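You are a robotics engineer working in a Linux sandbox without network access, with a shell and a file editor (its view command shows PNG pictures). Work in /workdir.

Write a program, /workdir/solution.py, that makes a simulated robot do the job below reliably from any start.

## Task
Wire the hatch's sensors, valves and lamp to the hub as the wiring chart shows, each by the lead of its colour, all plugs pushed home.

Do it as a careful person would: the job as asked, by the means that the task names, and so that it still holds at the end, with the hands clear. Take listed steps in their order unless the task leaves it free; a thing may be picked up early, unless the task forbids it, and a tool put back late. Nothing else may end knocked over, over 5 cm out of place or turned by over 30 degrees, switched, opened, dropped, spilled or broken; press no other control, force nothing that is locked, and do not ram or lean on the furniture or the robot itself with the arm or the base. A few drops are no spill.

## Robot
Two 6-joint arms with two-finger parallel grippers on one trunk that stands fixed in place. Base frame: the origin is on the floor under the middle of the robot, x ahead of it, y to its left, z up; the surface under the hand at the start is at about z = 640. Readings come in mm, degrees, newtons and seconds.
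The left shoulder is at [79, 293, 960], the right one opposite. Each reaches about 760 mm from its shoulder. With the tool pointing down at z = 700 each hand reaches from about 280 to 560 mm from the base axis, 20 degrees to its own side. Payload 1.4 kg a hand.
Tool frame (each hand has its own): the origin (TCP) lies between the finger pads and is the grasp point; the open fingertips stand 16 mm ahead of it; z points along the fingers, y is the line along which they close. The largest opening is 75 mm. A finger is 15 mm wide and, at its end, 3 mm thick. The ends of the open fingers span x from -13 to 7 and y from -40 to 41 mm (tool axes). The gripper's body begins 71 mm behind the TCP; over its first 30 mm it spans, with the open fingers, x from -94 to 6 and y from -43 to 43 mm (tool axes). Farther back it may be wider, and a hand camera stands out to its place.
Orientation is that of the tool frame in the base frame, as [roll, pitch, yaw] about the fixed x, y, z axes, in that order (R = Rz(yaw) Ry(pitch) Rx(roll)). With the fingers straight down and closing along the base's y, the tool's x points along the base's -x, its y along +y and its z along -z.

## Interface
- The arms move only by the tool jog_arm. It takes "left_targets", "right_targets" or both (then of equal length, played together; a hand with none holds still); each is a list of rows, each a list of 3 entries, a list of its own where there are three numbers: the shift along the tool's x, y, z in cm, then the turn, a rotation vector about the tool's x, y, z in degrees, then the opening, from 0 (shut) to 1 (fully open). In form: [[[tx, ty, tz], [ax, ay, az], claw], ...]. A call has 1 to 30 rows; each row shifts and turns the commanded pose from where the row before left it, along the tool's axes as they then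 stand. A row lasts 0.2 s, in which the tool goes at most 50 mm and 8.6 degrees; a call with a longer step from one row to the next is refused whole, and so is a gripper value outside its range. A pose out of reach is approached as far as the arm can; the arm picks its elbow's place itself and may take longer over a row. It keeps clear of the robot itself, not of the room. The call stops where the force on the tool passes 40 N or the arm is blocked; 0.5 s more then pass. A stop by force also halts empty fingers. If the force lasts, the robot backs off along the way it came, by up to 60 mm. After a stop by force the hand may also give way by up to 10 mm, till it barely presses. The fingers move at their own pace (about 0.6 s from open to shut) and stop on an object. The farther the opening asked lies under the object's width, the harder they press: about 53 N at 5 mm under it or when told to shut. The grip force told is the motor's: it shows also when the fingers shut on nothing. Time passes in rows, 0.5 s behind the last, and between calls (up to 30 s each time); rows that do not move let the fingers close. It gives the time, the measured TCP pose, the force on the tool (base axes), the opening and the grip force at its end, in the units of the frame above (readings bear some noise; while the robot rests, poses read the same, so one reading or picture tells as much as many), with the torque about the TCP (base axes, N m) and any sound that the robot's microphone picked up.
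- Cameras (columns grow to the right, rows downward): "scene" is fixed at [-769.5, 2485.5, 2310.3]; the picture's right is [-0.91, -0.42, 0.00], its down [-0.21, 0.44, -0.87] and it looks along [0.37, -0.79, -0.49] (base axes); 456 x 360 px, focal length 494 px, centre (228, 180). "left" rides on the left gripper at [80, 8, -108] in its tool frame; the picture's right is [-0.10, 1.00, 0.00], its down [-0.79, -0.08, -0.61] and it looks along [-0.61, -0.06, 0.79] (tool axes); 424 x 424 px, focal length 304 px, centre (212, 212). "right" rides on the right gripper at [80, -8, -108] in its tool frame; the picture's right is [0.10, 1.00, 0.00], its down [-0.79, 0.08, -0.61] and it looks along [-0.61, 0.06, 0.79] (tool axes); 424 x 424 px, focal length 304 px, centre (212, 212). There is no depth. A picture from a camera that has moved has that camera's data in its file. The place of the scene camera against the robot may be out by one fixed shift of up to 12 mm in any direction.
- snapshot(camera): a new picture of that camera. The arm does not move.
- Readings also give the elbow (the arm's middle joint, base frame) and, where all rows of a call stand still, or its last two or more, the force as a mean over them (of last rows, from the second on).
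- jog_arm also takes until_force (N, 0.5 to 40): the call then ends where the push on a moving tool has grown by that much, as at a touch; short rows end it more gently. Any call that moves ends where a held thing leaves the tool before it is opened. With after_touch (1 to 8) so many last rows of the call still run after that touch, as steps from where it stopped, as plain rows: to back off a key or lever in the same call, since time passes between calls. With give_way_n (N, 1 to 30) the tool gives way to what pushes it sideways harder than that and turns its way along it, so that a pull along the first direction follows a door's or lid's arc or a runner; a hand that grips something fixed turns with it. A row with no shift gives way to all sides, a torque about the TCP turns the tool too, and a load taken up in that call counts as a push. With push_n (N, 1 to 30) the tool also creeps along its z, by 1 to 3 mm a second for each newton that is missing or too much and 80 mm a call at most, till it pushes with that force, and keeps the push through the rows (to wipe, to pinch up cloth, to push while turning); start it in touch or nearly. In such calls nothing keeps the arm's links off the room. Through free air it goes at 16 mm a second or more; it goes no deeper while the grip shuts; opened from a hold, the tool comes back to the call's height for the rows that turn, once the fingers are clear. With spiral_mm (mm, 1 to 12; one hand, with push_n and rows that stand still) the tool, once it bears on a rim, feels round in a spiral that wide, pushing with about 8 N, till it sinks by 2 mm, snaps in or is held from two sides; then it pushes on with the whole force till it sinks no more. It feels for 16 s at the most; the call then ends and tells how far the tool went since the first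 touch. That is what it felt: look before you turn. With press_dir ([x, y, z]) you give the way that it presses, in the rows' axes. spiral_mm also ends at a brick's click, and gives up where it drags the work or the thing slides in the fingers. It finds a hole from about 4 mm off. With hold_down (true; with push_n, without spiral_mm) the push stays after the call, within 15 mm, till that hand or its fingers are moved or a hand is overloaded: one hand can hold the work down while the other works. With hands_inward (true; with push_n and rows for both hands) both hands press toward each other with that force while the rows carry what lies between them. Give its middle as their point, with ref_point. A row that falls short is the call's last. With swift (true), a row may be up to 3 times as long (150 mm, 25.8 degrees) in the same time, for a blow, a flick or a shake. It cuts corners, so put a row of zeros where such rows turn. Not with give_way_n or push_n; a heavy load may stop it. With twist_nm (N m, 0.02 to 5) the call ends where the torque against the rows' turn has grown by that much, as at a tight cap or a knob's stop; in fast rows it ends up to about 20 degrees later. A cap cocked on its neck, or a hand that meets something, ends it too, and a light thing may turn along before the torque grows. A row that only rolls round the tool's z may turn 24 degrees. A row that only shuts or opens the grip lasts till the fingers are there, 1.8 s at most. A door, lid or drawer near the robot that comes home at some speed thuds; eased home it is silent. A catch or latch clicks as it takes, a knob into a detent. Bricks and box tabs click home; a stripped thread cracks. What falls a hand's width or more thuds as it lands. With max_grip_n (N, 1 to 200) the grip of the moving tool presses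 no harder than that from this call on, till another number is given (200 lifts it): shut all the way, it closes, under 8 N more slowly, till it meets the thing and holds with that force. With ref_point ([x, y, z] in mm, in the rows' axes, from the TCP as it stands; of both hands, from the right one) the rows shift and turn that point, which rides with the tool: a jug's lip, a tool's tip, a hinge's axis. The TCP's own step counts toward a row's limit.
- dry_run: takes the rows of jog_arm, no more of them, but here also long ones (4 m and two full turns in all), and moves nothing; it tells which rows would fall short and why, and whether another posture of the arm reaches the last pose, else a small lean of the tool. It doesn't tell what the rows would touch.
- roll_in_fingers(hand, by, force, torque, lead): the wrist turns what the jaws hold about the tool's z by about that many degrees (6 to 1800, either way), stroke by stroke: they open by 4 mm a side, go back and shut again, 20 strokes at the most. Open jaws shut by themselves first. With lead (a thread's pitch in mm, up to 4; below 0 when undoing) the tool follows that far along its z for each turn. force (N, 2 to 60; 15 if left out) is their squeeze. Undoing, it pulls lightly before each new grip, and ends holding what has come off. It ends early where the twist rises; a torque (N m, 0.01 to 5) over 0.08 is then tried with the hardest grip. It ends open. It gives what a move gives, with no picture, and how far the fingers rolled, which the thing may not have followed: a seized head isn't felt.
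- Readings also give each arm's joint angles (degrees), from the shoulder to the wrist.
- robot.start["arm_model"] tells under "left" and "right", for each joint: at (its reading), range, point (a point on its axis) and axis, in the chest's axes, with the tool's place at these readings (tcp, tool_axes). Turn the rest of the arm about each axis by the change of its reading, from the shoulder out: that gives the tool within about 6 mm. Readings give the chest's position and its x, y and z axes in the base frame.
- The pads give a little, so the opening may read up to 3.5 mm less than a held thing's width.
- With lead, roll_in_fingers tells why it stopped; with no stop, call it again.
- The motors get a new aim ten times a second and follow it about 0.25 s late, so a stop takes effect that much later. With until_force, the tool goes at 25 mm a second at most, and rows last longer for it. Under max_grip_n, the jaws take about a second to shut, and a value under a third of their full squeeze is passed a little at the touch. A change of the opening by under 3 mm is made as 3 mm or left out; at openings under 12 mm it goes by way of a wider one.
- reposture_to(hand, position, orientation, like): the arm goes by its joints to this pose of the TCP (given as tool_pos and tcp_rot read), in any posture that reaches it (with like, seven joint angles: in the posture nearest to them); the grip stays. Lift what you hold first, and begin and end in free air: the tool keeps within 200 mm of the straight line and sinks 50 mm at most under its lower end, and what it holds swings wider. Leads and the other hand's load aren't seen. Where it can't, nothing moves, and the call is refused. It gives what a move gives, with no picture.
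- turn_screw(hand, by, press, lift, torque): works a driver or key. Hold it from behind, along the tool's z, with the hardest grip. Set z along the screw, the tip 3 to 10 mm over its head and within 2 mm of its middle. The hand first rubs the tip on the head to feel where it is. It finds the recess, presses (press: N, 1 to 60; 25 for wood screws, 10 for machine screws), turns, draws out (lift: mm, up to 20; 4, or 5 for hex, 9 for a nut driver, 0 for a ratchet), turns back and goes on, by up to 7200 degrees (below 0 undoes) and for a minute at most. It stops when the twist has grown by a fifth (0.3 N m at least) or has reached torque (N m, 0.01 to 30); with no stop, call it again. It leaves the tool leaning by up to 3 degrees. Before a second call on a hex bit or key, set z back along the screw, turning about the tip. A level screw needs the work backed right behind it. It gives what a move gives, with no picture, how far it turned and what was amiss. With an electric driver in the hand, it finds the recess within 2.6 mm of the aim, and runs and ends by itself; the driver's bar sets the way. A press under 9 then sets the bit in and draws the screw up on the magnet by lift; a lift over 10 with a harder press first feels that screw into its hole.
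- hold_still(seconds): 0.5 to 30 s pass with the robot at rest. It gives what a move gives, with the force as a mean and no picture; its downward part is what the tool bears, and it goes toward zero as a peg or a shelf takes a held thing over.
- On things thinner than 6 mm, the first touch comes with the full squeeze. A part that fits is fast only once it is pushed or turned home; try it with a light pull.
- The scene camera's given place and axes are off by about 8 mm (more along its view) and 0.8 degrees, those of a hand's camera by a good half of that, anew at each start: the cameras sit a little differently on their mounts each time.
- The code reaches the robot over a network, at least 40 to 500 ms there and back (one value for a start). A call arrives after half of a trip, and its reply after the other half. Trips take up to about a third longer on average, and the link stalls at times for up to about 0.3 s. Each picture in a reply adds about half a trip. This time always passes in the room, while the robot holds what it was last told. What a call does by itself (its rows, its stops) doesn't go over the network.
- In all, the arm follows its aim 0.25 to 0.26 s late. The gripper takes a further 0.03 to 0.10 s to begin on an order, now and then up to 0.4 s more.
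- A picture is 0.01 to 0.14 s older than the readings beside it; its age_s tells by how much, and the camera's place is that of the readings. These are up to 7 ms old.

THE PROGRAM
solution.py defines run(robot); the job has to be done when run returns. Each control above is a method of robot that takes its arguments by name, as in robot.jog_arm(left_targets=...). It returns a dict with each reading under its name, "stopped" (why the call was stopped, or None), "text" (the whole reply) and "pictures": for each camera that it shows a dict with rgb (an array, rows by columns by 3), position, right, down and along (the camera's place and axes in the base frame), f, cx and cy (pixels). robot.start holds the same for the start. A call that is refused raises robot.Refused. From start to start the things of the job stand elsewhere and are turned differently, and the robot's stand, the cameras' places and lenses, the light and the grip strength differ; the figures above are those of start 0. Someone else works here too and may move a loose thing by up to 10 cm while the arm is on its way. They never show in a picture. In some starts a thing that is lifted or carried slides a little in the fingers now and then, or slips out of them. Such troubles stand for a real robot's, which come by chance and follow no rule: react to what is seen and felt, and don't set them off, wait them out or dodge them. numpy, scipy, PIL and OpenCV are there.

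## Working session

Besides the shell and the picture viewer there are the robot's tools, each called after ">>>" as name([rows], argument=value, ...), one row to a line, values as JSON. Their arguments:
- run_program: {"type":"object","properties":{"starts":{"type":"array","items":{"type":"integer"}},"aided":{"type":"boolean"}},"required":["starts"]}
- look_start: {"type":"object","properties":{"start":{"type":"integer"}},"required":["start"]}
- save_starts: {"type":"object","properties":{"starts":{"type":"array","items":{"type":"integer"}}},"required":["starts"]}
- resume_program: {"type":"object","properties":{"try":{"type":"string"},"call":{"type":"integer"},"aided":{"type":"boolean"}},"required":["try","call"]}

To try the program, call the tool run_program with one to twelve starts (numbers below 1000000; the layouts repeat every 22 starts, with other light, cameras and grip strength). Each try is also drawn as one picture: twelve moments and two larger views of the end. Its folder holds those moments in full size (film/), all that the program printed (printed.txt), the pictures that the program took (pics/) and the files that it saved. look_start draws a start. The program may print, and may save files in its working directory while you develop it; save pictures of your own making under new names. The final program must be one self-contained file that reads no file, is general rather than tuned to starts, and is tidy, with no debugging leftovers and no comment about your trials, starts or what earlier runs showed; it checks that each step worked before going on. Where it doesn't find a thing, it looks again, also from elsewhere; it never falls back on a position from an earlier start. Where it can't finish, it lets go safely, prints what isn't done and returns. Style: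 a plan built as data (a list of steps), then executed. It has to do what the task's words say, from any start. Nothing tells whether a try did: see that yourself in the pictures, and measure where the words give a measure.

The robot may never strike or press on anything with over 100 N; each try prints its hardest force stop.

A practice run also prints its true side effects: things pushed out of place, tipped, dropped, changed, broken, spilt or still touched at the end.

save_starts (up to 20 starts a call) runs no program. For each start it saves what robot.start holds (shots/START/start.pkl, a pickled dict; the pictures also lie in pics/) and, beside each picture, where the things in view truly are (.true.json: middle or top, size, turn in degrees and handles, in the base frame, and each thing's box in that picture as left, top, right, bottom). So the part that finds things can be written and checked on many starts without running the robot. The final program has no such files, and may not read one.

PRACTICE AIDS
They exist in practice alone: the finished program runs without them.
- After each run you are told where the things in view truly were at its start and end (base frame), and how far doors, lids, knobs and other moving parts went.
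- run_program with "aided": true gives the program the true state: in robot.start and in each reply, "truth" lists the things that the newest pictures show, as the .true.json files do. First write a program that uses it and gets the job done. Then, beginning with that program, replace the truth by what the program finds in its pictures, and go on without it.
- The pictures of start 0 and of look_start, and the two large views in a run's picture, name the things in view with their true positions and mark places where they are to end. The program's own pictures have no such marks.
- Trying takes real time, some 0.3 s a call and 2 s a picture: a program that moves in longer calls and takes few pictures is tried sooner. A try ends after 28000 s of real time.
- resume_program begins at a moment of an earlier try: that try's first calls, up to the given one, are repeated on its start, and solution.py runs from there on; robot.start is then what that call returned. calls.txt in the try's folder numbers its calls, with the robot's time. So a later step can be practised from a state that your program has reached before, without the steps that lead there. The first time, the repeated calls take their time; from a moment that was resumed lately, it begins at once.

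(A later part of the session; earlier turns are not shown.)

```bash
cd /workdir && sed -n 1020,1530p solution.py
```

```text
            gradient = np.einsum("naj,nj->a", pull, misses) + firmness @ (before - self.fix)
            self.fix = self.fix + self.fix_doubt @ gradient
        self.misfit = inv(self.model(self.joints, self.fix)) @ pose


# ---------------------------------------------------------------- the job

Grasp = namedtuple("Grasp", "cost arm plug hold turn")

# A plug's tip against its home: bearing on the socket's ring, entered, seated, and shoving the plate along.
ON_RING, ENTERED, SEATED, SHOVING = -9.3, -8.3, -2.5, 6.5
# How far before its home a plug's tip stops to be looked at.
GAPS = 20, 13
# The stages of a push: where the tip is aimed, against its home, and the force (N) that the wrist is wound up for.
PUSHES = (-5, 11), (-3.5, 14), (-2, 16), (-1, 18), (0, 20)
# Square millimetres of another lead between the fingers that would get caught.
CROWDED = 10


def is_home(plug):
    return plug is not None and plug[0, 3] > HOME_X + SEATED


def hand_points():
    """Points all over the fingers, the gripper's body and the camera, in the tool frame."""
    fingers = [np.linspace(start, end, 8) for corners in finger_corners(FINGER, PICK_OPENING)
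               for start, end in zip(corners, corners[1:])]
    body = itertools.product(np.linspace(-94, 9, 6), np.linspace(-50, 50, 6), (-66, -100))
    camera = itertools.product((62, 87, 112), (-32, 0, 32), (-92, -135))
    return np.concatenate([*fingers, list(body), list(camera)])


class Job:
    """What is known of the leads and sockets, and the steps that work on them."""

    HAND_POINTS = hand_points()
    PLACES = np.array([frame(x, y, PLUG_RADIUS, yaw=yaw) @ inv(GRIP_SPOT) for x in range(-126, 20, 18)
                       for y in range(-280, 281, 20) for yaw in (-75, -50, -25, 0, 25, 50, 75)])

    def __init__(self, robot):
        self.loose = {colour: [] for colour in COLOURS}
        self.chart, self.filled, self.seated = [], {}, set()
        self.attempt, self.in_work = 0, None
        self.dice = np.random.default_rng(0)
        self.cables = CableMap()
        self.arms = []
        self.arms += [Arm(robot, side, self.arms, self.filled) for side in ("left", "right")]

    # getting about

    def park(self, arm):
        place = hand_at(300, arm.sign * 420, 900)
        if norm((arm.told_pose - place)[:3, 3]) > 40:
            arm.move(*arm.way_to(arm.tool_at(arm.joints_for_told(place, arm.EASY_POSTURE))), rest=0)

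    def get_ready(self, arm):
        """Take the other arm out of the way, and see to it that this one knows where the plate is."""
        for other in self.arms:
            if other is not arm:
                self.park(other)
        if arm.lost:
            self.find_bearings(arm)

    def find_bearings(self, arm):
        """Look for the plate from one place after another."""
        if arm.held is None:
            arm.claw = FULL_OPENING
        near = np.clip(arm.pose[1, 3], -120, 120)
        for (z, tilt), aside in itertools.product(((190, 10), (260, 0)), (0, 120, -120, 240, -240)):
            lead_allows = arm.held is None or (z < 200 and abs(aside) < 200)
            if lead_allows and arm.go_near(hand_at(-50, near + aside * arm.sign, z, 0, tilt)) and arm.seek_plate():
                return
        raise Trouble("the plate is not in sight")

    def is_clear(self, hand):
        """Whether a hand in this pose, and on its way down to it, keeps off the devices and their plugs."""
        x, y, z = carry(hand, self.HAND_POINTS).T
        top = np.select([np.abs(y) < HUB_HALF + 5, y > 0, x < FACE_X + 12], [HUB_TOP, DEVICE_TOP, DEVICE_TOP], LAMP_TOP)
        touching = (x > BACK_X + 15) | (x > FACE_X - 3) & (np.abs(y) < 315) & (z < top + 4)
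        for name in self.filled:
            touching |= (x > HOME_X - BOOT_END - 3) & (np.abs(y - SOCKETS[name]) < 8) & (z < SOCKET_Z + 9)
        return not touching.any()

    def visit(self, hand):
        """Take whichever arm gets there best to this pose. Gives that arm, or None."""
        for arm in self.arms:
            if np.abs(untwist(inv(hand) @ arm.pose)).max() < 7 and not arm.lost:
                return arm
        for arm in sorted(self.arms, key=lambda arm: -np.nan_to_num(arm.joints_for(hand)[2])):
            if arm.room_at(arm.cleared(hand)[0]) > -8:
                self.get_ready(arm)
                if arm.go_near(hand):
                    return arm
        return None

    # looking about

    def glance(self, arm, **options):
        """Take a picture, and bring the map of cables up to date."""
        picture = arm.look(**options)
        self.cables.update(picture.without(inv(arm.mount), gripper_hulls(arm.opening)), self.filled.values())
        return picture

    def look(self, arm, **options):
        """Take a picture, and bring the map of cables and the list of loose plugs up to date."""
        picture = self.glance(arm, **options)
        for colour, known in self.loose.items():
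            taken = [plug_hull(socket_pose(name)) for name in self.sockets_with(colour)]
            seen = find_plugs(picture.without(picture.view, taken), colour) if len(taken) < 2 else []
            unseen = [plug for plug in known if all(norm(middle(plug) - middle(other)) > 160 for other in seen)]
            self.loose[colour] = (seen + unseen)[:2 - len(taken)]
        return picture

    def look_from(self, view):
        arm = self.visit(view)
        if arm:
            self.look(arm)

    def sockets_with(self, colour):
        return [name for name in self.filled if self.filled[name] == colour]

    def forget(self, colour, plug):
        self.loose[colour] = [other for other in self.loose[colour] if norm(middle(other) - middle(plug)) > 25]

    def survey(self, arm):
        """Calibrate an arm from a few views of the plate."""
        arm.forget_calibration()
        if not arm.seek_plate():
            self.get_ready(arm)
        self.look(arm)
        y = np.clip(carry(arm.pose @ inv(arm.told_pose), [[400, arm.sign * 230, 800]])[0, 1], -280, 280)
        for view, claw in ((hand_at(-70, y, 200, 0, -15), FULL_OPENING),
                           (hand_at(-80, y, 130, 0, -15), 40),
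                           (hand_at(0, y, 100, -25 * np.sign(y), 30), PICK_OPENING),
                           (hand_at(0, y, 80, 25 * np.sign(y), 20), PICK_OPENING)):
            arm.claw = claw
            if arm.go_near(view):
                self.look(arm, at_fingers=claw > PICK_OPENING)
        arm.calibrated = True
        self.park(arm)

    def read_chart(self):
        """Look at the wall from one place after another till each lead's device and port have been read."""
        tables = np.zeros((2, len(COLOURS), len(DEVICES)))
        views = [hand_at(-70, y, 400, yaw, tilt) for tilt in (47, 40, 52)
                 for y, yaw in ((0, 0), (60, -10), (-60, 0), (90, 0))]
        for view in views:
            for arm in self.arms:
                arm.claw = FULL_OPENING
            arm = self.visit(view)
            if arm:
                rows = read_rows(arm.look().without(inv(arm.mount), gripper_hulls(arm.opening)))
                clearer = rows.max(2) > np.maximum(tables.max(2), 0.65)
                tables[clearer] = rows[clearer]
            if tables.any(2).all() and all(len(set(table.argmax(1))) == len(table) for table in tables):
                break
        if tables.any(2).sum(1).min() < len(COLOURS) - 1:
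            raise Trouble("the wiring chart cannot be read")
        devices, ports = (linear_sum_assignment(table, maximize=True)[1] for table in tables)
        self.chart = [(list(DEVICES)[device], colour, list(PORTS)[port])
                      for device, colour, port in zip(devices, COLOURS, ports)]

    def search(self, colour, near):
        """Look over the plate, beginning near this y, till the loose plugs of this colour have shown."""
        views = [hand_at(x, y, z, 0, tilt) for y in sorted((-200, 0, 200), key=lambda y: abs(y - near))
                 for x, z, tilt in ((-50, 200, -10), (-80, 170, -27))]
        views += [hand_at(x, y, 130, yaw, tilt) for x, yaw, tilt in ((40, 20, 0), (-80, -20, -25))
                  for y in sorted(range(-300, 301, 120), key=lambda y: abs(y - near))]
        for view in views:
            if len(self.loose[colour] + self.sockets_with(colour)) == 2:
                break
            self.look_from(view)
        if not self.loose[colour]:
            raise Trouble(f"no loose {colour} plug is to be seen")

    def inspect(self):
        """Look along the row of sockets. Only the plugs that are seen to be home go on counting as seated."""
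        for y in (220, 50, -50, -220):
            sockets = {name for name in self.seated if abs(SOCKETS[name] - y) < 66}
            self.seated -= sockets
            arm = self.visit(hand_at(30, y, 140, 0, 15)) if sockets else None
            if arm:
                picture = arm.look()
                self.seated |= {name for name in sockets if is_home(find_in_socket(picture, self.filled[name], name))}

    # choosing

    def whims(self, count):
        """Random costs that grow as a step drags on, so that the same mishap is not repeated."""
        return self.dice.uniform(0, 3 * max(self.attempt - 3, 0), count)

    def grasps(self, arm, plug, hold):
        """The ways in which this arm can take a plug, the best first. The fingers turn one that lies askew."""
        turns = range(-30, 31, 5)
        hands = np.array([hand_for(plug, hold, turn) for turn in turns])
        rooms = arm.room_at(np.array([hands, raised(hands, 14)])).min(0)
        costs = np.square(turns) / 30 + np.maximum(10 - rooms, 0) + self.whims(len(turns))
        grasps = [Grasp(cost, arm, plug, hold, turn)
                  for cost, turn, hand, room in zip(costs, turns, hands, rooms) if room > 2 and self.is_clear(hand)]
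        return sorted(grasps, key=lambda grasp: grasp.cost)

    def can_do(self, grasp, place):
        """Whether the arm can take the plug like this and bring it to that place."""
        arm, hand = grasp.arm, hand_for(grasp.plug, grasp.hold, grasp.turn)
        self.get_ready(arm)
        above, low = arm.cleared(raised(hand, 50))[0], raised(hand, 14)
        onward = arm.way_to(hand_for(place, grasp.hold), hand)
        return arm.can_follow(*arm.way_to(above), (above + low) / 2, low, hand, *onward)

    def choose_direct(self, plug, socket):
        """The best grasp by which a plug gets straight to its socket, or None."""
        options = []
        for arm in self.arms:
            room = arm.room_at(hand_for(socket_pose(socket)))
            if room > 5:
                options += [(grasp.cost + max(20 - room, 0), grasp) for grasp in self.grasps(arm, plug, LEANING)]
        options.sort(key=lambda option: option[0])
        return next((grasp for _, grasp in options[:8] if self.can_do(grasp, socket_pose(socket))), None)

    def rank_places(self, colour, plug, socket):
        """Places to lay a plug down, with their costs: near, free, within the lead's reach and handy for the socket."""
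        way = untwist(inv(plug) @ self.PLACES)
        costs = norm(way[:, :2], axis=1) / 7 + np.abs(way[:, 5]) / 10
        costs += self.cables.clutter(colour, self.PLACES) / 2 + self.cables.clutter(colour, self.PLACES, margin=14) / 20
        costs += 4 * self.cables.lift(colour, self.PLACES) + droop(self.PLACES[:, :3, 3]) / 2
        for name in self.sockets_with(colour):
            span = carry(self.PLACES, [[-BOOT_END, 0, 0]])[:, 0] - carry(socket_pose(name), [[-BOOT_END, 0, 0]])
            costs += 3 * np.maximum(norm(span, axis=1) - 0.85 * CABLE_LENGTH, 0)
        best = np.argsort(costs)[:500]
        takers = [arm for arm in self.arms if arm.room_at(hand_for(socket_pose(socket))) > 5]
        if not takers:
            raise Trouble(f"no hand reaches {socket}")
        rooms = np.max([arm.room_at(hand_for(self.PLACES[best])) for arm in takers], axis=0)
        costs = costs[best] + 3 * np.maximum(18 - rooms, 0)
        return self.PLACES[best[np.argsort(costs)[:100]]], np.sort(costs)[:100]

    def choose_relay(self, colour, plug, socket):
        """A grasp for a plug, and a place from where an arm can then take it to its socket."""
        for x, z, tilt in ((0, 200, -10), (-80, 170, -27)):
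            self.look_from(hand_at(x, 0.6 * plug[1, 3], z, 0, tilt))
        places, costs = self.rank_places(colour, plug, socket)
        options = []
        for arm, (awkwardness, hold) in itertools.product(self.arms, SHIFTING_HOLDS):
            grasps = self.grasps(arm, plug, hold)[:3:2]
            reached = np.flatnonzero(arm.room_at(hand_for(places, hold)) > 5) if grasps else []
            free = [n for n in reached if all(self.is_clear(hand_for(places[n], each)) for each in (hold, LEANING))]
            options += [(awkwardness + grasp.cost + costs[n], grasp, places[n]) for grasp in grasps for n in free[:5:4]]
        for _, grasp, place in sorted(options, key=lambda option: option[0])[:30]:
            if self.can_do(grasp, place):
                return grasp, place
        self.forget(colour, plug)
        raise Trouble(f"no hand can get at the {colour} plug")

    # handling a plug

    def approach(self, colour, grasp):
        """Go over a plug and look again. Gives the grasp as it is now, or None if the plug has moved."""
        arm, hand = grasp.arm, hand_for(grasp.plug, grasp.hold, grasp.turn)
        arm.claw = PICK_OPENING
        arm.move(*arm.way_to(arm.cleared(raised(hand, 50))[0]))
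        self.forget(colour, grasp.plug)
        self.look(arm)
        there = [plug for plug in self.loose[colour] if self.is_clear(hand_for(plug, grasp.hold, grasp.turn))
                 and np.abs(untwist(inv(grasp.plug) @ plug)).max() < min(8 + 2 * self.attempt, 16)]
        return grasp._replace(plug=there[0]) if there else None

    def take(self, colour, grasp):
        """Lower the fingers round a plug, steering by the camera, and grip it."""
        arm, plug = grasp.arm, grasp.plug
        self.forget(colour, plug)
        for height, pace in ((14, 20), (0, 8), (0, 3)):
            shift = np.clip(((plug - grasp.plug) @ GRIP_SPOT)[:3, 3], [-9, -9, -1], [9, 9, 1])
            arm.move(frame(*shift) @ raised(hand_for(grasp.plug, grasp.hold, grasp.turn), height), fine=True, pace=pace)
            picture = arm.look()
            plug, share = match_plug(picture, colour, plug, plug_doubt(0.8, 1.2, 0.8, 0.01, 0.3, 2))
            if height and share < 0.72 and lies_flat(grasp.plug):
                doubt = plug_doubt(2.5, 1.2, 0.8, 0.01, 1.5, 2)
                propped, propped_share = match_plug(picture, colour, plug @ PROPPED, doubt)
                if propped_share > share + 0.2:
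                    plug, share, grasp = propped, propped_share, grasp._replace(plug=propped)
            if share < 0.45:
                raise Trouble(f"the {colour} plug is not between the fingers")
            spot = grasp.hold @ inv(arm.pose) @ plug @ GRIP_SPOT
            if np.all(np.abs(spot[:3, 3]) < [3, 4, 2]):
                break
        arm.grip(0)
        if not GRIPPED_OPENINGS[0] < arm.opening < GRIPPED_OPENINGS[1]:
            raise Trouble(f"the fingers did not close on the {colour} plug alone")
        arm.planned = inv(GRIP_SPOT @ grasp.hold)
        arm.gripped = arm.held = arm.planned @ frame(spot[0, 3], 0, spot[2, 3])

    def let_go(self, arm):
        arm.grip(PICK_OPENING)
        arm.planned = arm.gripped = arm.held = None
        arm.move(raised(arm.pose, 16), *arm.cleared(raised(arm.pose, 30), raised(arm.pose, 55)), pace=17)

    def put_down(self, arm, place):
        hand = place @ inv(arm.planned)
        arm.move(*arm.way_to(raised(hand, 15)), pace=30)
        arm.move(raised(hand, 2), fine=True, pace=8)
        self.let_go(arm)
        self.look(arm)

    def draw_aside(self, colour, grasp):
        """Take a plug with the fingertips alone, above the cables next to it, and move it away from them."""
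        shifts = np.array([[x, y, 0, 0, 0, 0] for x in (-15, 0, 18) for y in (-32, -22, -14, 0, 14, 22, 32) if x or y])
        places = grasp.plug @ GRIP_SPOT @ frame(yaw=grasp.turn) @ inv(GRIP_SPOT) @ twist(shifts)
        hands = hand_for(places, grasp.hold)
        costs = norm(shifts, axis=1) / 2 + np.maximum(places[:, 0, 3], 0) + 30 * (shifts[:, 0] > 0)
        costs += self.cables.clutter(colour, places) + self.cables.clutter(colour, places, margin=6) / 5
        costs += 10 * np.maximum(8 - grasp.arm.room_at(hands), 0) + 10 * self.whims(len(places))
        costs += [500 * (not self.is_clear(hand) or ground(middle(place)) < 0) for hand, place in zip(hands, places)]
        arm, hold = grasp.arm, raised(grasp.hold, 1.6 * CABLE_RADIUS)
        self.take(colour, grasp._replace(hold=hold))
        end = hand_for(places[costs.argmin()], hold)
        arm.move(raised(arm.pose, 6), raised(end, 6), raised(end, 1), fine=True, pace=8)
        self.let_go(arm)
        self.look(arm)

    def check_held(self, arm, colour, strained=False):
        """Look how the plug sits in the fingers. Gives its pose."""
        picture = self.glance(arm, strained=strained)
        if arm.opening < GRIPPED_OPENINGS[0]:
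            raise Trouble(f"the {colour} plug slipped out of the fingers")
        plug, share = match_plug(picture, colour, arm.pose @ arm.gripped, plug_doubt(0.7, 0.5, 0.5, 0.01, 0.6, 0.6))
        slid, slid_share = match_plug(picture, colour, arm.pose @ arm.gripped, plug_doubt(2.5, 0.4, 2.5, 0.01, 6, 1))
        if slid_share > share + 0.15:
            plug, share, arm.gripped = slid, slid_share, inv(arm.pose) @ slid
        arm.held = inv(arm.pose) @ plug
        shift = np.abs(untwist(inv(arm.planned @ GRIP_SPOT) @ arm.held @ GRIP_SPOT))
        if not strained and (share < 0.4 or np.any(shift > [7, 2, 4, 5, 8, 5])):
            raise Trouble(f"the {colour} plug has shifted in the fingers")
        return plug

    def line_up(self, arm, colour, home):
        """Bring the held plug's tip to the socket's mouth. Gives how far the joints trail their aim there."""
        large = np.array([1, 1, 1, 0, 0, 0])
        for _ in range(4):
            final = arm.goals_for(home @ frame(x=-6) @ inv(arm.held))[0]
            far = norm((arm.pose @ arm.held - home)[1:3, 3]) > 15
            way = arm.goals_for(*arm.way_to(aloft(home @ frame(x=-60) @ inv(arm.held)))) if far else []
            arm.go(*way, arm.steered(final, home @ frame(x=-40)), pace=30, rest=0)
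            arm.go(arm.steered(final, home @ frame(x=-29)), pace=4)
            trail = arm.aim - arm.joints
            for gap in (*GAPS, None):
                miss = untwist(inv(home) @ self.check_held(arm, colour))
                trail += (1 - 0.35 * large) * (arm.aim - arm.joints - trail)
                if gap == GAPS[0]:
                    # A wrist that is aimed at where it has stuck stays there.
                    trail *= large
                entering = arm.tool_at(arm.steered(arm.joints, home @ frame(x=-6))) @ arm.held
                if norm(untwist(inv(home) @ entering)[4:]) > 3:
                    break
                if gap:
                    arm.go(arm.steered(arm.joints, home @ frame(x=-gap)) + trail, pace=3)
                elif norm(miss[1:3]) < 3:
                    return trail
        raise Trouble(f"the {colour} plug does not line up with its socket")

    def push_in(self, arm, colour, home, weight):
        """Enter the held plug gently, then push it harder and harder till it snaps. False if it does not go in.

        The plug bears down on its socket with this weight (N) all the while: a push that lifts makes the plate slide.
        """
        self.get_ready(arm)
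        trail, start, idle = self.line_up(arm, colour, home), arm.joints, arm.force[2]
        arm.heard_snap, drop = False, 0.0

        def pressing(depth, force):
            joints = arm.steered(start, home @ frame(depth, 0, -drop)) + trail
            return joints + arm.lead_for(joints, force)

        arm.go(pressing(-6, 0), pace=3, rest=0)
        arm.go(pressing(-6, 7.5), pace=10)
        depth = self.check_held(arm, colour, strained=True)[0, 3] - HOME_X
        if depth > ENTERED:
            for aim, force in PUSHES:
                drop += np.clip((weight + idle - arm.force[2]) / 3.5, -1.5, 2)
                stopped = arm.drive([pressing(aim, force)], pace=12, rest=3)
                if (arm.pose @ arm.held)[0, 3] > HOME_X + SHOVING:
                    for each in self.arms:
                        each.lost = True
                if stopped or arm.heard_snap or arm.lost:
                    break
            arm.go(arm.joints, pace=25)
            if arm.heard_snap:
                return True
        drop = 0.0
        arm.go(pressing(-6, 0), pace=25, rest=0)
        arm.go(pressing(-18, 0), pace=5, rest=0)
        if depth <= ENTERED:
            # The camera judges the plug's distance poorly; where it met the ring tells that better.
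            sight = (inv(arm.held) @ arm.mount)[:3, 3]
            arm.gripped = arm.held = arm.held @ frame(*sight / sight[0] * np.clip(ON_RING - depth, -2.5, 4))
        return False

    def insert(self, arm, colour, socket):
        if not any(self.push_in(arm, colour, socket_pose(socket), weight) for weight in (3.5, 4.5, 3, 6)):
            raise Trouble(f"the {colour} plug does not go into {socket}")
        self.filled[socket], arm.caution = colour, 0
        self.let_go(arm)

    def check_seat(self, colour, socket):
        """Look closely at a plug in its socket. One that is not home is drawn out and pushed in anew."""
        above = raised(hand_for(socket_pose(socket)), 55)
        for view in (above, hand_at(30, SOCKETS[socket], 140, 0, 15), frame(y=8) @ above):
            arm = self.visit(view)
            plug = find_in_socket(self.look(arm), colour, socket) if arm else None
            if is_home(plug):
                self.seated.add(socket)
                return
        if plug is None:
            del self.filled[socket]
            raise Trouble(f"the {colour} plug has not stayed in {socket}")
        arm.claw = PICK_OPENING
        self.take(colour, Grasp(0, arm, plug, LEANING, 0))
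        del self.filled[socket]
        arm.move(frame(x=-12) @ arm.pose, fine=True, pace=4)
        self.insert(arm, colour, socket)

    def lay_down(self, arm, colour, socket):
        """Lay the held plug on a free place near by."""
        if (arm.pose @ arm.held)[0, 3] > FACE_X - 15:
            arm.move(frame(x=-25) @ arm.pose, pace=10)
        self.get_ready(arm)
        for place in self.rank_places(colour, arm.pose @ arm.held, socket)[0]:
            hand = place @ inv(arm.planned)
            if self.is_clear(hand) and arm.room_at(hand) > 3 and arm.can_follow(*arm.way_to(hand)):
                self.put_down(arm, place)
                return

    def recover(self):
        """Get the hands empty and up, if something has gone wrong."""
        for arm in self.arms:
            if arm.held is not None and arm.opening > GRIPPED_OPENINGS[0] and self.attempt < MOST_ATTEMPTS - 1:
                self.lay_down(arm, *self.in_work)
            if arm.claw == 0:
                self.let_go(arm)

    def fetch(self, colour, socket, side):
        """Bring the lead's end on this side (1 for left, -1 for right) one move nearer to being plugged in."""
        self.search(colour, 200 * side)
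        plug = max(self.loose[colour], key=lambda plug: side * plug[1, 3])
        grasp, place = self.choose_direct(plug, socket), None
        if grasp is None:
            grasp, place = self.choose_relay(colour, plug, socket)
        grasp = self.approach(colour, grasp)
        if grasp is None:
            return
        hemmed_in = lies_flat(grasp.plug) and self.cables.clutter(colour, grasp.plug[None])[0] > CROWDED
        # A plug that cannot be drawn free is taken as it lies at every fifth attempt.
        if hemmed_in and self.attempt % 5 < 4:
            self.draw_aside(colour, grasp)
            return
        self.take(colour, grasp)
        if place is None:
            self.insert(grasp.arm, colour, socket)
        else:
            self.put_down(grasp.arm, place)

    def plug_in(self, colour, socket, side):
        self.in_work = colour, socket
        if socket not in self.filled:
            self.fetch(colour, socket, side)
        if socket in self.filled and socket not in self.seated:
            self.check_seat(colour, socket)
        if socket not in self.seated:
            raise Trouble(f"the {colour} plug has not got to {socket}")


# ---------------------------------------------------------------- the plan

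def carry_out(job, plan):
    """Do each step, given as an action and its arguments, again and again till it goes through without trouble."""
    for action, *arguments in plan:
        for attempt in range(MOST_ATTEMPTS):
            job.attempt = attempt
            try:
                job.recover()
                action(*arguments)
                break
            except (Trouble, ValueError, cv2.error) as trouble:
                if attempt == MOST_ATTEMPTS - 1:
                    print(f"Step given up: {trouble}.")


def wiring_plan(job):
    """The leads nearest to the sockets go first, each with its device's end before its hub's end."""
    def distance(row):
        return min([FACE_X - middle(plug)[0] for plug in job.loose[row[1]]], default=np.inf)

    plan = []
    for device, colour, port in sorted(job.chart, key=distance):
        side = np.sign(SOCKETS[device])
        plan += [(job.plug_in, colour, device, side), (job.plug_in, colour, port, -side)]
    return plan


def run(robot):
    job = Job(robot)
    carry_out(job, [*[(job.survey, arm) for arm in job.arms],
                    (job.read_chart,),
                    *[(job.search, colour, 0) for colour in COLOURS]])
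    wiring = wiring_plan(job)
    carry_out(job, [*wiring,
                    (job.inspect,),
                    *wiring,
                    *[(job.park, arm) for arm in job.arms]])
    missing = [socket for socket in SOCKETS if socket not in job.seated]
    print(f"Not plugged in: {', '.join(missing)}." if missing else "All leads are plugged in as the chart shows.")
```

```bash
cd /workdir && cp -r src src_022 && python3 -c "
import random
random.seed(5)
out=[]
for L in [0,1,2,3,4,5,6,7,8,20,21,14]:
    out.append(22*random.randrange(100,45000)+L)
print(out,[o%22 for o in out])"
```

```text
[900284, 370481, 519114, 942285, 766396, 44005, 673536, 361269, 937890, 76976, 228359, 165432] [0, 1, 2, 3, 4, 5, 6, 7, 8, 20, 21, 14]
```

>>> run_program(starts=[900284,370481,519114,942285,766396,44005,673536,361269,937890,76976,228359,165432])

```text
start 900284: the program ran to its end; ended at 723 s after 398 calls; force stops 0; side effects: none; picture: runs/022_start900284/film.png
truly, at the start (base frame, mm): yellow lead middle [384.0, -71.0, 650.0]; yellow plug middle [385.0, 176.0, 654.0], turned -180.0 degrees; yellow plug middle [383.0, -318.0, 654.0], turned -177.0 degrees; green lead middle [277.0, 0.0, 650.0]; green plug middle [277.0, 246.0, 654.0], turned -179.0 degrees; green plug middle [275.0, -247.0, 654.0], turned -179.0 degrees; orange lead middle [456.0, -71.0, 650.0]; orange plug middle [457.0, 176.0, 654.0], turned -180.0 degrees; orange plug middle [455.0, -318.0, 654.0], turned -177.0 degrees; blue lead middle [349.0, -1.0, 650.0]; blue plug middle [349.0, 246.0, 654.0], turned -176.0 degrees; blue plug middle [347.0, -247.0, 654.0], turned -178.0 degrees; purple lead middle [421.0, -1.0, 650.0]; purple plug middle [421.0, 246.0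, 654.0], turned -180.0 degrees; purple plug middle [419.0, -248.0, 654.0], turned -177.0 degrees; red lead middle [313.0, -71.0, 650.0]
truly, at the end (base frame, mm): yellow lead middle [402.0, 107.0, 661.0]; yellow plug middle [511.0, 14.0, 682.0], turned 91.0 degrees; green lead middle [391.0, 68.0, 665.0]; green plug middle [511.0, -53.0, 682.0], turned -92.0 degrees; orange lead middle [391.0, 54.0, 664.0]; orange plug middle [511.0, 119.0, 682.0], turned -77.0 degrees; orange plug middle [511.0, 49.0, 682.0], turned -92.0 degrees; blue lead middle [382.0, -161.0, 663.0]; blue plug middle [511.0, -121.0, 682.0], turned -89.0 degrees; blue plug middle [511.0, -191.0, 682.0], turned -99.0 degrees; purple lead middle [398.0, -114.0, 661.0]; purple plug middle [511.0, -19.0, 682.0], turned -89.0 degrees; purple plug middle [510.0, -256.0, 682.0], turned -96.0 degrees; red lead middle [392.0, -204.0, 662.0]; red plug middle [511.0, -87.0, 682.0], turned 89.0 degrees
All leads are plugged in as the chart shows.

start 370481: the program ran to its end; ended at 668 s after 402 calls; force stops 0; side effects: none; picture: runs/022_start370481/film.png
truly, at the start (base frame, mm): yellow lead middle [372.0, -66.0, 650.0]; yellow plug middle [381.0, 180.0, 654.0], turned 178.0 degrees; yellow plug middle [362.0, -313.0, 654.0], turned -179.0 degrees; green lead middle [267.0, 8.0, 650.0]; green plug middle [276.0, 254.0, 654.0], turned 179.0 degrees; green plug middle [257.0, -239.0, 654.0], turned 179.0 degrees; orange lead middle [444.0, -69.0, 650.0]; orange plug middle [453.0, 177.0, 654.0], turned 178.0 degrees; orange plug middle [434.0, -316.0, 654.0], turned -179.0 degrees; blue lead middle [339.0, 5.0, 650.0]; blue plug middle [348.0, 251.0, 654.0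], turned -178.0 degrees; blue plug middle [329.0, -242.0, 654.0], turned 180.0 degrees; purple lead middle [411.0, 2.0, 650.0]; purple plug middle [420.0, 249.0, 654.0], turned 178.0 degrees; purple plug middle [401.0, -245.0, 654.0], turned -179.0 degrees; red lead middle [300.0, -64.0, 650.0]
truly, at the end (base frame, mm): yellow lead middle [395.0, 111.0, 661.0]; yellow plug middle [502.0, 14.0, 682.0], turned -91.0 degrees; green lead middle [384.0, 72.0, 665.0]; green plug middle [508.0, 183.0, 682.0], turned -87.0 degrees; green plug middle [499.0, -53.0, 682.0], turned -94.0 degrees; orange lead middle [383.0, 59.0, 663.0]; orange plug middle [506.0, 119.0, 682.0], turned 80.0 degrees; orange plug middle [503.0, 48.0, 682.0], turned -93.0 degrees; blue lead middle [366.0, -157.0, 663.0]; blue plug middle [496.0, -121.0, 682.0], turned -91.0 degrees; blue plug middle [494.0, -191.0, 682.0], turned 91.0 degrees; purple lead middle [386.0, -107.0, 660.0]; purple plug middle [500.0, -19.0, 682.0], turned -91.0 degrees; purple plug middle [491.0, -256.0, 682.0], turned -101.0 degrees; red lead middle [374.0, -200.0, 662.0]; red plug middle [498.0, -87.0, 682.0], turned 85.0 degrees
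All leads are plugged in as the chart shows.

start 519114: the program ran to its end; ended at 638 s after 404 calls; force stops 0; side effects: none; picture: runs/022_start519114/film.png
truly, at the start (base frame, mm): yellow lead middle [373.0, -201.0, 650.0]; yellow plug middle [369.0, 46.0, 654.0], turned -179.0 degrees; yellow plug middle [375.0, -448.0, 654.0], turned -177.0 degrees; green lead middle [264.0, -132.0, 650.0]; green plug middle [260.0, 114.0, 654.0], turned -178.0 degrees; green plug middle [266.0, -379.0, 654.0], turned -178.0 degrees; orange lead middle [445.0, -200.0, 650.0]; orange plug middle [441.0, 47.0, 654.0], turned -179.0 degrees; orange plug middle [447.0, -447.0, 654.0], turned -177.0 degrees; blue lead middle [336.0, -131.0, 650.0]; blue plug middle [332.0, 115.0, 654.0], turned -176.0 degrees; blue plug middle [338.0, -378.0, 654.0], turned -177.0 degrees; purple lead middle [408.0, -130.0, 650.0]; purple plug middle [404.0, 116.0, 654.0], turned -179.0 degrees; purple plug middle [410.0, -377.0, 654.0], turned -177.0 degrees; red lead middle [301.0, -202.0, 650.0]
truly, at the end (base frame, mm): yellow lead middle [386.0, -22.0, 661.0]; yellow plug middle [495.0, 120.0, 682.0], turned -84.0 degrees; yellow plug middle [498.0, -114.0, 682.0], turned -88.0 degrees; green lead middle [377.0, -61.0, 666.0]; green plug middle [496.0, 56.0, 682.0], turned -96.0 degrees; green plug middle [499.0, -181.0, 682.0], turned -91.0 degrees; orange lead middle [376.0, -74.0, 664.0]; orange plug middle [497.0, -9.0, 682.0], turned -80.0 degrees; orange plug middle [497.0, -80.0, 682.0], turned -90.0 degrees; blue lead middle [371.0, -292.0, 663.0]; blue plug middle [499.0, -249.0, 681.0], turned -86.0 degrees; purple lead middle [389.0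, -241.0, 660.0]; purple plug middle [498.0, -147.0, 682.0], turned -88.0 degrees; purple plug middle [501.0, -384.0, 682.0], turned 110.0 degrees; red lead middle [382.0, -333.0, 662.0]; red plug middle [499.0, -215.0, 682.0], turned 90.0 degrees
All leads are plugged in as the chart shows.

start 942285: the program ran to its end; ended at 546 s after 381 calls; force stops 0; side effects: none; picture: runs/022_start942285/film.png
truly, at the start (base frame, mm): yellow lead middle [376.0, -230.0, 650.0]; yellow plug middle [390.0, 16.0, 654.0], turned 177.0 degrees; yellow plug middle [360.0, -476.0, 654.0], turned 179.0 degrees; green lead middle [272.0, -154.0, 650.0]; green plug middle [287.0, 93.0, 654.0], turned 177.0 degrees; green plug middle [256.0, -400.0, 654.0], turned 178.0 degrees; orange lead middle [447.0, -235.0, 650.0]; orange plug middle [462.0, 12.0, 654.0], turned 177.0 degrees; orange plug middle [432.0, -481.0, 654.0], turned 179.0 degrees; blue lead middle [344.0, -158.0, 650.0]; blue plug middle [359.0, 88.0, 654.0], turned -180.0 degrees; blue plug middle [328.0, -404.0, 654.0], turned 179.0 degrees; purple lead middle [416.0, -162.0, 650.0]; purple plug middle [431.0, 84.0, 654.0], turned 177.0 degrees; purple plug middle [400.0, -409.0, 654.0], turned 179.0 degrees; red lead middle [304.0, -226.0, 650.0]
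truly, at the end (base frame, mm): yellow lead middle [403.0, -52.0, 661.0]; yellow plug middle [521.0, 81.0, 682.0], turned 71.0 degrees; yellow plug middle [507.0, -152.0, 682.0], turned -93.0 degrees; green lead middle [390.0, -91.0, 665.0]; green plug middle [517.0, 17.0, 682.0], turned -88.0 degrees; green plug middle [503.0, -220.0, 682.0], turned -94.0 degrees; orange lead middle [389.0, -103.0, 663.0]; orange plug middle [513.0, -48.0, 682.0], turned 63.0 degrees; orange plug middle [509.0, -118.0, 682.0], turned -96.0 degrees; blue lead middle [371.0, -305.0, 661.0]; blue plug middle [494.0, -358.0, 682.0], turned 94.0 degrees; purple lead middle [388.0, -271.0, 660.0]; purple plug middle [505.0, -186.0, 682.0], turned -93.0 degrees; red lead middle [375.0, -363.0, 663.0]; red plug middle [501.0, -254.0, 682.0], turned 85.0 degrees; red plug middle [486.0, -487.0, 682.0], turned 88.0 degrees
All leads are plugged in as the chart shows.

start 766396: the program ran to its end; ended at 703 s after 443 calls; force stops 0; side effects: none; picture: runs/022_start766396/film.png
truly, at the start (base frame, mm): yellow lead middle [333.0, -161.0, 650.0]; yellow plug middle [346.0, 85.0, 654.0], turned 177.0 degrees; yellow plug middle [319.0, -407.0, 654.0], turned 180.0 degrees; green lead middle [229.0, -85.0, 650.0]; orange lead middle [405.0, -165.0, 650.0]; orange plug middle [418.0, 81.0, 654.0], turned 177.0 degrees; orange plug middle [391.0, -411.0, 654.0], turned 180.0 degrees; blue lead middle [301.0, -89.0, 650.0]; blue plug middle [314.0, 157.0, 654.0], turned -179.0 degrees; purple lead middle [373.0, -93.0, 650.0]; purple plug middle [386.0, 153.0, 654.0], turned 177.0 degrees; purple plug middle [359.0, -339.0, 654.0], turned 180.0 degrees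; red lead middle [261.0, -157.0, 650.0]; red plug middle [274.0, 89.0, 654.0], turned -4.0 degrees; hatch wiring plate middle [372.0, -128.0, 686.0], turned -93.0 degrees
truly, at the end (base frame, mm): yellow lead middle [359.0, 16.0, 661.0]; yellow plug middle [477.0, 151.0, 682.0], turned -87.0 degrees; yellow plug middle [464.0, -82.0, 682.0], turned -92.0 degrees; green lead middle [347.0, -22.0, 665.0]; green plug middle [473.0, 87.0, 682.0], turned 85.0 degrees; green plug middle [460.0, -150.0, 681.0], turned -97.0 degrees; orange lead middle [346.0, -35.0, 663.0]; orange plug middle [470.0, 22.0, 682.0], turned 66.0 degrees; orange plug middle [466.0, -48.0, 682.0], turned -95.0 degrees; blue lead middle [326.0, -245.0, 663.0]; blue plug middle [457.0, -218.0, 682.0], turned -92.0 degrees; blue plug middle [453.0, -288.0, 682.0], turned -102.0 degrees; purple lead middle [346.0, -203.0, 660.0]; purple plug middle [462.0, -116.0, 682.0], turned -92.0 degrees; purple plug middle [449.0, -353.0, 682.0], turned -103.0 degrees; red lead middle [333.0, -294.0, 662.0]
All leads are plugged in as the chart shows.

start 44005: the program ran to its end; ended at 563 s after 410 calls; force stops 0; side effects: none; picture: runs/022_start44005/film.png
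truly, at the start (base frame, mm): yellow lead middle [414.0, -219.0, 650.0]; yellow plug middle [420.0, 27.0, 654.0], turned 179.0 degrees; yellow plug middle [406.0, -466.0, 654.0], turned -179.0 degrees; green lead middle [308.0, -146.0, 650.0]; green plug middle [314.0, 100.0, 654.0], turned 179.0 degrees; green plug middle [300.0, -393.0, 654.0], turned 180.0 degrees; orange lead middle [486.0, -221.0, 650.0]; orange plug middle [492.0, 25.0, 654.0], turned 179.0 degrees; orange plug middle [478.0, -468.0, 654.0], turned -179.0 degrees; blue lead middle [380.0, -148.0, 650.0]; blue plug middle [386.0, 98.0, 654.0], turned -178.0 degrees; blue plug middle [372.0, -395.0, 654.0], turned -179.0 degrees; purple lead middle [451.0, -150.0, 650.0]; purple plug middle [458.0, 96.0, 654.0], turned 179.0 degrees; purple plug middle [444.0, -397.0, 654.0], turned -179.0 degrees; red lead middle [342.0, -217.0, 650.0]
truly, at the end (base frame, mm): yellow lead middle [434.0, -41.0, 661.0]; yellow plug middle [548.0, 97.0, 682.0], turned -85.0 degrees; yellow plug middle [542.0, -137.0, 682.0], turned -91.0 degrees; green lead middle [424.0, -79.0, 665.0]; green plug middle [547.0, 32.0, 682.0], turned -86.0 degrees; green plug middle [540.0, -204.0, 682.0], turned -93.0 degrees; orange lead middle [422.0, -92.0, 663.0]; orange plug middle [545.0, -33.0, 682.0], turned -54.0 degrees; orange plug middle [543.0, -103.0, 682.0], turned -93.0 degrees; blue lead middle [409.0, -311.0, 663.0]; blue plug middle [539.0, -273.0, 682.0], turned -91.0 degrees; purple lead middle [428.0, -259.0, 660.0]; purple plug middle [541.0, -170.0, 682.0], turned -90.0 degrees; purple plug middle [535.0, -407.0, 682.0], turned 101.0 degrees; red lead middle [417.0, -352.0, 662.0]; red plug middle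 [539.0, -239.0, 681.0], turned 85.0 degrees
All leads are plugged in as the chart shows.

start 673536: the program ran to its end; ended at 686 s after 475 calls; force stops 0; side effects: none; picture: runs/022_start673536/film.png
truly, at the start (base frame, mm): yellow lead middle [416.0, 57.0, 650.0]; yellow plug middle [418.0, 304.0, 654.0], turned -180.0 degrees; yellow plug middle [414.0, -190.0, 654.0], turned -178.0 degrees; green lead middle [309.0, 128.0, 650.0]; green plug middle [310.0, 375.0, 654.0], turned -180.0 degrees; orange lead middle [488.0, 57.0, 650.0]; orange plug middle [490.0, 303.0, 654.0], turned -180.0 degrees; orange plug middle [486.0, -190.0, 654.0], turned -178.0 degrees; blue lead middle [381.0, 127.0, 650.0]; blue plug middle [382.0, 374.0, 654.0], turned -177.0 degrees; blue plug middle [379.0, -119.0, 654.0], turned -178.0 degrees; purple lead middle [453.0, 127.0, 650.0]; purple plug middle [454.0, 373.0, 654.0], turned -180.0 degrees; purple plug middle [451.0, -120.0, 654.0], turned -178.0 degrees; red lead middle [344.0, 58.0, 650.0]; red plug middle [346.0, 304.0, 654.0], turned -1.0 degrees
truly, at the end (base frame, mm): yellow lead middle [435.0, 236.0, 661.0]; yellow plug middle [543.0, 142.0, 682.0], turned 90.0 degrees; green lead middle [424.0, 195.0, 665.0]; green plug middle [543.0, 74.0, 682.0], turned -91.0 degrees; orange lead middle [470.0, 133.0, 672.0]; orange plug middle [544.0, 176.0, 682.0], turned -90.0 degrees; blue lead middle [414.0, -36.0, 664.0]; blue plug middle [542.0, 6.0, 682.0], turned 88.0 degrees; blue plug middle [542.0, -64.0, 682.0], turned 93.0 degrees; purple lead middle [430.0, 14.0, 660.0]; purple plug middle [543.0, 108.0, 682.0], turned -89.0 degrees; purple plug middle [541.0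, -129.0, 682.0], turned -94.0 degrees; red lead middle [423.0, -71.0, 662.0]; red plug middle [543.0, 40.0, 682.0], turned -89.0 degrees; red plug middle [541.0, -194.0, 682.0], turned -92.0 degrees
All leads are plugged in as the chart shows.

start 361269: the program ran to its end; ended at 753 s after 446 calls; force stops 0; side effects: none; picture: runs/022_start361269/film.png
truly, at the start (base frame, mm): yellow lead middle [398.0, 12.0, 650.0]; yellow plug middle [381.0, 258.0, 654.0], turned -176.0 degrees; yellow plug middle [413.0, -234.0, 654.0], turned -174.0 degrees; green lead middle [285.0, 75.0, 650.0]; green plug middle [301.0, -171.0, 654.0], turned -175.0 degrees; orange lead middle [470.0, 17.0, 650.0]; orange plug middle [453.0, 263.0, 654.0], turned -176.0 degrees; orange plug middle [485.0, -229.0, 654.0], turned -174.0 degrees; blue lead middle [357.0, 80.0, 650.0]; blue plug middle [341.0, 326.0, 654.0], turned -173.0 degrees; blue plug middle [373.0, -167.0, 654.0], turned -174.0 degrees; purple lead middle [429.0, 84.0, 650.0]; purple plug middle [413.0, 331.0, 654.0], turned -176.0 degrees; purple plug middle [445.0, -162.0, 654.0], turned -173.0 degrees; red lead middle [326.0, 8.0, 650.0]; red plug middle [309.0, 254.0, 654.0], turned 3.0 degrees
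truly, at the end (base frame, mm): yellow lead middle [407.0, 187.0, 661.0]; yellow plug middle [518.0, 106.0, 682.0], turned 95.0 degrees; green lead middle [396.0, 150.0, 664.0]; green plug middle [523.0, 38.0, 682.0], turned -87.0 degrees; orange lead middle [421.0, 103.0, 669.0]; orange plug middle [516.0, 140.0, 682.0], turned -86.0 degrees; blue lead middle [401.0, -73.0, 663.0]; blue plug middle [527.0, -29.0, 682.0], turned 92.0 degrees; blue plug middle [532.0, -99.0, 682.0], turned 96.0 degrees; purple lead middle [412.0, -38.0, 660.0]; purple plug middle [520.0, 73.0, 682.0], turned -85.0 degrees; purple plug middle [536.0, -164.0, 682.0], turned -140.0 degrees; red lead middle [421.0, -96.0, 663.0]; red plug middle [525.0, 5.0, 682.0], turned -85.0 degrees; red plug middle [540.0, -229.0, 682.0], turned -88.0 degrees
All leads are plugged in as the chart shows.

start 937890: the program ran to its end; ended at 635 s after 441 calls; force stops 0; side effects: none; picture: runs/022_start937890/film.png
truly, at the start (base frame, mm): yellow lead middle [365.0, -51.0, 650.0]; yellow plug middle [365.0, 196.0, 654.0], turned -180.0 degrees; yellow plug middle [364.0, -297.0, 654.0], turned -177.0 degrees; green lead middle [257.0, 20.0, 650.0]; green plug middle [256.0, -227.0, 654.0], turned -179.0 degrees; orange lead middle [437.0, -51.0, 650.0]; orange plug middle [437.0, 196.0, 654.0], turned -180.0 degrees; orange plug middle [436.0, -298.0, 654.0], turned -177.0 degrees; blue lead middle [329.0, 19.0, 650.0]; blue plug middle [329.0, 266.0, 654.0], turned -176.0 degrees; blue plug middle [328.0, -227.0, 654.0], turned -178.0 degrees; purple lead middle [401.0, 19.0, 650.0]; purple plug middle [401.0, 266.0, 654.0], turned -180.0 degrees; purple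 plug middle [400.0, -228.0, 654.0], turned -177.0 degrees; red lead middle [293.0, -51.0, 650.0]; red plug middle [292.0, -297.0, 654.0], turned -180.0 degrees
truly, at the end (base frame, mm): yellow lead middle [382.0, 126.0, 661.0]; yellow plug middle [491.0, 35.0, 682.0], turned -89.0 degrees; green lead middle [371.0, 88.0, 665.0]; green plug middle [492.0, 204.0, 682.0], turned -89.0 degrees; green plug middle [491.0, -33.0, 682.0], turned -93.0 degrees; orange lead middle [371.0, 74.0, 663.0]; orange plug middle [491.0, 139.0, 682.0], turned -83.0 degrees; orange plug middle [491.0, 69.0, 682.0], turned -91.0 degrees; blue lead middle [362.0, -141.0, 663.0]; blue plug middle [491.0, -101.0, 682.0], turned -89.0 degrees; blue plug middle [491.0, -171.0, 682.0], turned -94.0 degrees; purple lead middle [379.0, -93.0, 660.0]; purple plug middle [491.0, 1.0, 682.0], turned -88.0 degrees; purple plug middle [491.0, -236.0, 681.0], turned -101.0 degrees; red lead middle [372.0, -184.0, 662.0]; red plug middle [491.0, -67.0, 682.0], turned 86.0 degrees
All leads are plugged in as the chart shows.

start 76976: the program ran to its end; ended at 717 s after 424 calls; force stops 0; side effects: none; picture: runs/022_start76976/film.png
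truly, at the start (base frame, mm): yellow lead middle [337.0, -75.0, 650.0]; yellow plug middle [360.0, 171.0, 654.0], turned 175.0 degrees; yellow plug middle [313.0, -321.0, 654.0], turned 177.0 degrees; green lead middle [236.0, 5.0, 650.0]; orange lead middle [409.0, -82.0, 650.0]; orange plug middle [432.0, 164.0, 654.0], turned 175.0 degrees; orange plug middle [384.0, -328.0, 654.0], turned 177.0 degrees; blue lead middle [308.0, -2.0, 650.0]; blue plug middle [331.0, 244.0, 654.0], turned 178.0 degrees; blue plug middle [284.0, -247.0, 654.0], turned 177.0 degrees; purple lead middle [380.0, -9.0, 650.0]; purple plug middle [403.0, 237.0, 654.0], turned 175.0 degrees; purple plug middle [355.0, -254.0, 654.0], turned 177.0 degrees; red lead middle [265.0, -68.0, 650.0]; hatch wiring plate middle [377.0, -44.0, 686.0], turned -96.0 degrees
truly, at the end (base frame, mm): yellow lead middle [371.0, 101.0, 661.0]; yellow plug middle [471.0, -2.0, 682.0], turned 85.0 degrees; green lead middle [357.0, 62.0, 665.0]; green plug middle [487.0, 166.0, 682.0], turned 80.0 degrees; green plug middle [464.0, -69.0, 681.0], turned -158.0 degrees; orange lead middle [355.0, 50.0, 664.0]; orange plug middle [481.0, 102.0, 682.0], turned -71.0 degrees; orange plug middle [474.0, 32.0, 682.0], turned -96.0 degrees; blue lead middle [326.0, -163.0, 663.0]; blue plug middle [458.0, -137.0, 682.0], turned -95.0 degrees; blue plug middle [451.0, -207.0, 682.0], turned -96.0 degrees; purple lead middle [347.0, -119.0, 661.0]; purple plug middle [468.0, -35.0, 682.0], turned -95.0 degrees; purple plug middle [445.0, -271.0, 682.0], turned -99.0 degrees; red lead middle [331.0, -208.0, 662.0]; red plug middle [461.0, -103.0, 682.0], turned 83.0 degrees
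All leads are plugged in as the chart shows.

start 228359: the program ran to its end; ended at 612 s after 402 calls; force stops 0; side effects: none; picture: runs/022_start228359/film.png
truly, at the start (base frame, mm): yellow lead middle [332.0, 56.0, 650.0]; yellow plug middle [332.0, 302.0, 654.0], turned -179.0 degrees; yellow plug middle [332.0, -191.0, 654.0], turned -177.0 degrees; green lead middle [224.0, 125.0, 650.0]; green plug middle [224.0, -122.0, 654.0], turned -179.0 degrees; orange lead middle [404.0, 56.0, 650.0]; orange plug middle [404.0, 302.0, 654.0], turned -179.0 degrees; orange plug middle [404.0, -191.0, 654.0], turned -177.0 degrees; blue lead middle [296.0, 125.0, 650.0]; blue plug middle [295.0, 372.0, 654.0], turned -176.0 degrees; blue plug middle [296.0, -121.0, 654.0], turned -178.0 degrees; purple lead middle [368.0, 126.0, 650.0]; purple plug middle [368.0, 372.0, 654.0], turned -179.0 degrees; purple plug middle [368.0, -121.0, 654.0], turned -177.0 degrees; red lead middle [260.0, 55.0, 650.0]; red plug middle [259.0, 302.0, 654.0], turned 0.0 degrees
truly, at the end (base frame, mm): yellow lead middle [350.0, 233.0, 661.0]; yellow plug middle [459.0, 141.0, 682.0], turned 91.0 degrees; green lead middle [339.0, 193.0, 665.0]; green plug middle [459.0, 73.0, 682.0], turned -89.0 degrees; orange lead middle [339.0, 179.0, 663.0]; orange plug middle [459.0, 175.0, 682.0], turned -91.0 degrees; blue lead middle [330.0, -31.0, 661.0]; blue plug middle [459.0, 6.0, 682.0], turned -88.0 degrees; blue plug middle [459.0, -65.0, 682.0], turned 105.0 degrees; purple lead middle [346.0, 11.0, 660.0]; purple plug middle [459.0, 108.0, 682.0], turned -89.0 degrees; purple plug middle [459.0, -129.0, 682.0], turned -180.0 degrees;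 red lead middle [340.0, -79.0, 664.0]; red plug middle [459.0, 40.0, 682.0], turned 90.0 degrees; red plug middle [459.0, -194.0, 682.0], turned 90.0 degrees; hatch wiring plate middle [369.0, 90.0, 686.0], turned -90.0 degrees
All leads are plugged in as the chart shows.

start 165432: the program ran to its end; ended at 567 s after 417 calls; force stops 1, the hardest at 40 N; side effects: none; picture: runs/022_start165432/film.png
truly, at the start (base frame, mm): yellow lead middle [332.0, -173.0, 650.0]; yellow plug middle [350.0, 73.0, 654.0], turned 176.0 degrees; yellow plug middle [313.0, -419.0, 654.0], turned 178.0 degrees; green lead middle [229.0, -95.0, 650.0]; green plug middle [247.0, 151.0, 654.0], turned 177.0 degrees; orange lead middle [403.0, -178.0, 650.0]; orange plug middle [421.0, 68.0, 654.0], turned 176.0 degrees; orange plug middle [384.0, -424.0, 654.0], turned 178.0 degrees; blue lead middle [301.0, -100.0, 650.0]; blue plug middle [319.0, 146.0, 654.0], turned 179.0 degrees; blue plug middle [282.0, -346.0, 654.0], turned 178.0 degrees; purple lead middle [373.0, -106.0, 650.0]; purple plug middle [391.0, 140.0, 654.0], turned 176.0 degrees; purple plug middle [354.0, -352.0, 654.0], turned 178.0 degrees; red lead middle [260.0, -167.0, 650.0]; red plug middle [278.0, 79.0, 654.0], turned -5.0 degrees
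truly, at the end (base frame, mm): yellow lead middle [361.0, 2.0, 662.0]; yellow plug middle [481.0, 136.0, 682.0], turned -92.0 degrees; yellow plug middle [464.0, -97.0, 682.0], turned -94.0 degrees; green lead middle [348.0, -35.0, 665.0]; green plug middle [477.0, 72.0, 682.0], turned -88.0 degrees; green plug middle [459.0, -164.0, 682.0], turned -98.0 degrees; orange lead middle [347.0, -48.0, 663.0]; orange plug middle [472.0, 7.0, 682.0], turned 71.0 degrees; orange plug middle [466.0, -63.0, 682.0], turned -96.0 degrees; blue lead middle [322.0, -263.0, 663.0]; blue plug middle [454.0, -232.0, 682.0], turned -94.0 degrees; blue plug middle [449.0, -302.0, 682.0], turned -138.0 degrees; purple lead middle [343.0, -216.0, 660.0]; purple plug middle [461.0, -130.0, 682.0], turned -92.0 degrees; purple plug middle [444.0, -367.0, 682.0], turned -136.0 degrees; red lead middle [329.0, -306.0, 662.0]
All leads are plugged in as the chart shows.
```

```bash
cd /workdir && cat dev/ends.py; cat dev/raw.py; ls runs/022_start165432 runs/022_start165432/film; grep -n -i "stop" runs/022_start165432/calls.txt | head
```

```text
import cv2,glob,numpy as np,sys
ims=[]
for r in sorted(glob.glob('/workdir/runs/%s*'%sys.argv[1])):
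    fs=sorted(glob.glob(r+'/film/*'))
    for f in (fs[2:] if len(sys.argv)>2 else fs[-1:]):
        a=cv2.resize(cv2.imread(f)[110:280,170:470],None,fx=1.6,fy=1.6,interpolation=cv2.INTER_CUBIC); cv2.putText(a,r.split('_')[-1]+' '+f.split('_')[-1][:-4],(3,12),0,0.45,(0,255,255),1); ims.append(a)
while len(ims)%3: ims.append(ims[0]*0)
cv2.imwrite('/workdir/dev/v.png',np.vstack([np.hstack(ims[i:i+3]) for i in range(0,len(ims),3)]))
import cv2,glob,numpy as np,sys
run,cols,scale=sys.argv[1],int(sys.argv[2]),float(sys.argv[3])
fs=[f for f in sorted(glob.glob('/workdir/runs/%s/pics/*.png'%run),key=lambda f:int(f.split('/')[-1].split('_')[0])) if not f.split('/')[-1].startswith('000')]
ims=[]
for n in map(int,sys.argv[4:]):
    a=cv2.resize(np.ascontiguousarray(cv2.imread(fs[n-1])[::-1,::-1]),None,fx=scale,fy=scale,interpolation=cv2.INTER_AREA if scale<1 else cv2.INTER_CUBIC)
    cv2.putText(a,'%d %s'%(n,fs[n-1].split('/')[-1][:-4]),(3,12),0,0.45,(0,255,255),1); ims.append(a)
while len(ims)%cols: ims.append(ims[0]*0)
cv2.imwrite('/workdir/dev/v.png',np.vstack([np.hstack(ims[i:i+cols]) for i in range(0,len(ims),cols)]))
runs/022_start165432:
calls.txt
film
film.png
pics
printed.txt
solution.py

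runs/022_start165432/film:
00_0s.png
01_26s.png
02_58s.png
03_81s.png
04_104s.png
05_131s.png
06_183s.png
07_227s.png
08_286s.png
09_356s.png
10_472s.png
11_567s.png
```

```bash
cd /workdir && cat > dev/fin.py <<'E'
import cv2,glob,numpy as np,sys
runs=sorted(glob.glob('/workdir/runs/%s*'%sys.argv[1]))
for k in range(0,len(runs),4):
    rows=[]
    for r in runs[k:k+4]:
        fs=[f for f in sorted(glob.glob(r+'/pics/*.png'),key=lambda f:int(f.split('/')[-1].split('_')[0]))][-4:]
        ims=[np.ascontiguousarray(cv2.imread(f)[::-1,::-1]) for f in fs]
        row=np.hstack(ims); cv2.putText(row,r.split('_')[-1],(3,14),0,0.5,(0,255,255),1); rows.append(row)
    cv2.imwrite('/workdir/dev/fin%d.png'%(k//4),np.vstack(rows))
E
python3 dev/fin.py 022; head -5 runs/022_start165432/calls.txt | cut -c1-300; cat runs/022_start165432/printed.txt
```

```text
1 0.1 s snapshot
2 1.7 s snapshot
3 3.1 s dry_run
4 5.3 s jog_arm
5 5.3 s snapshot
All leads are plugged in as the chart shows.
```

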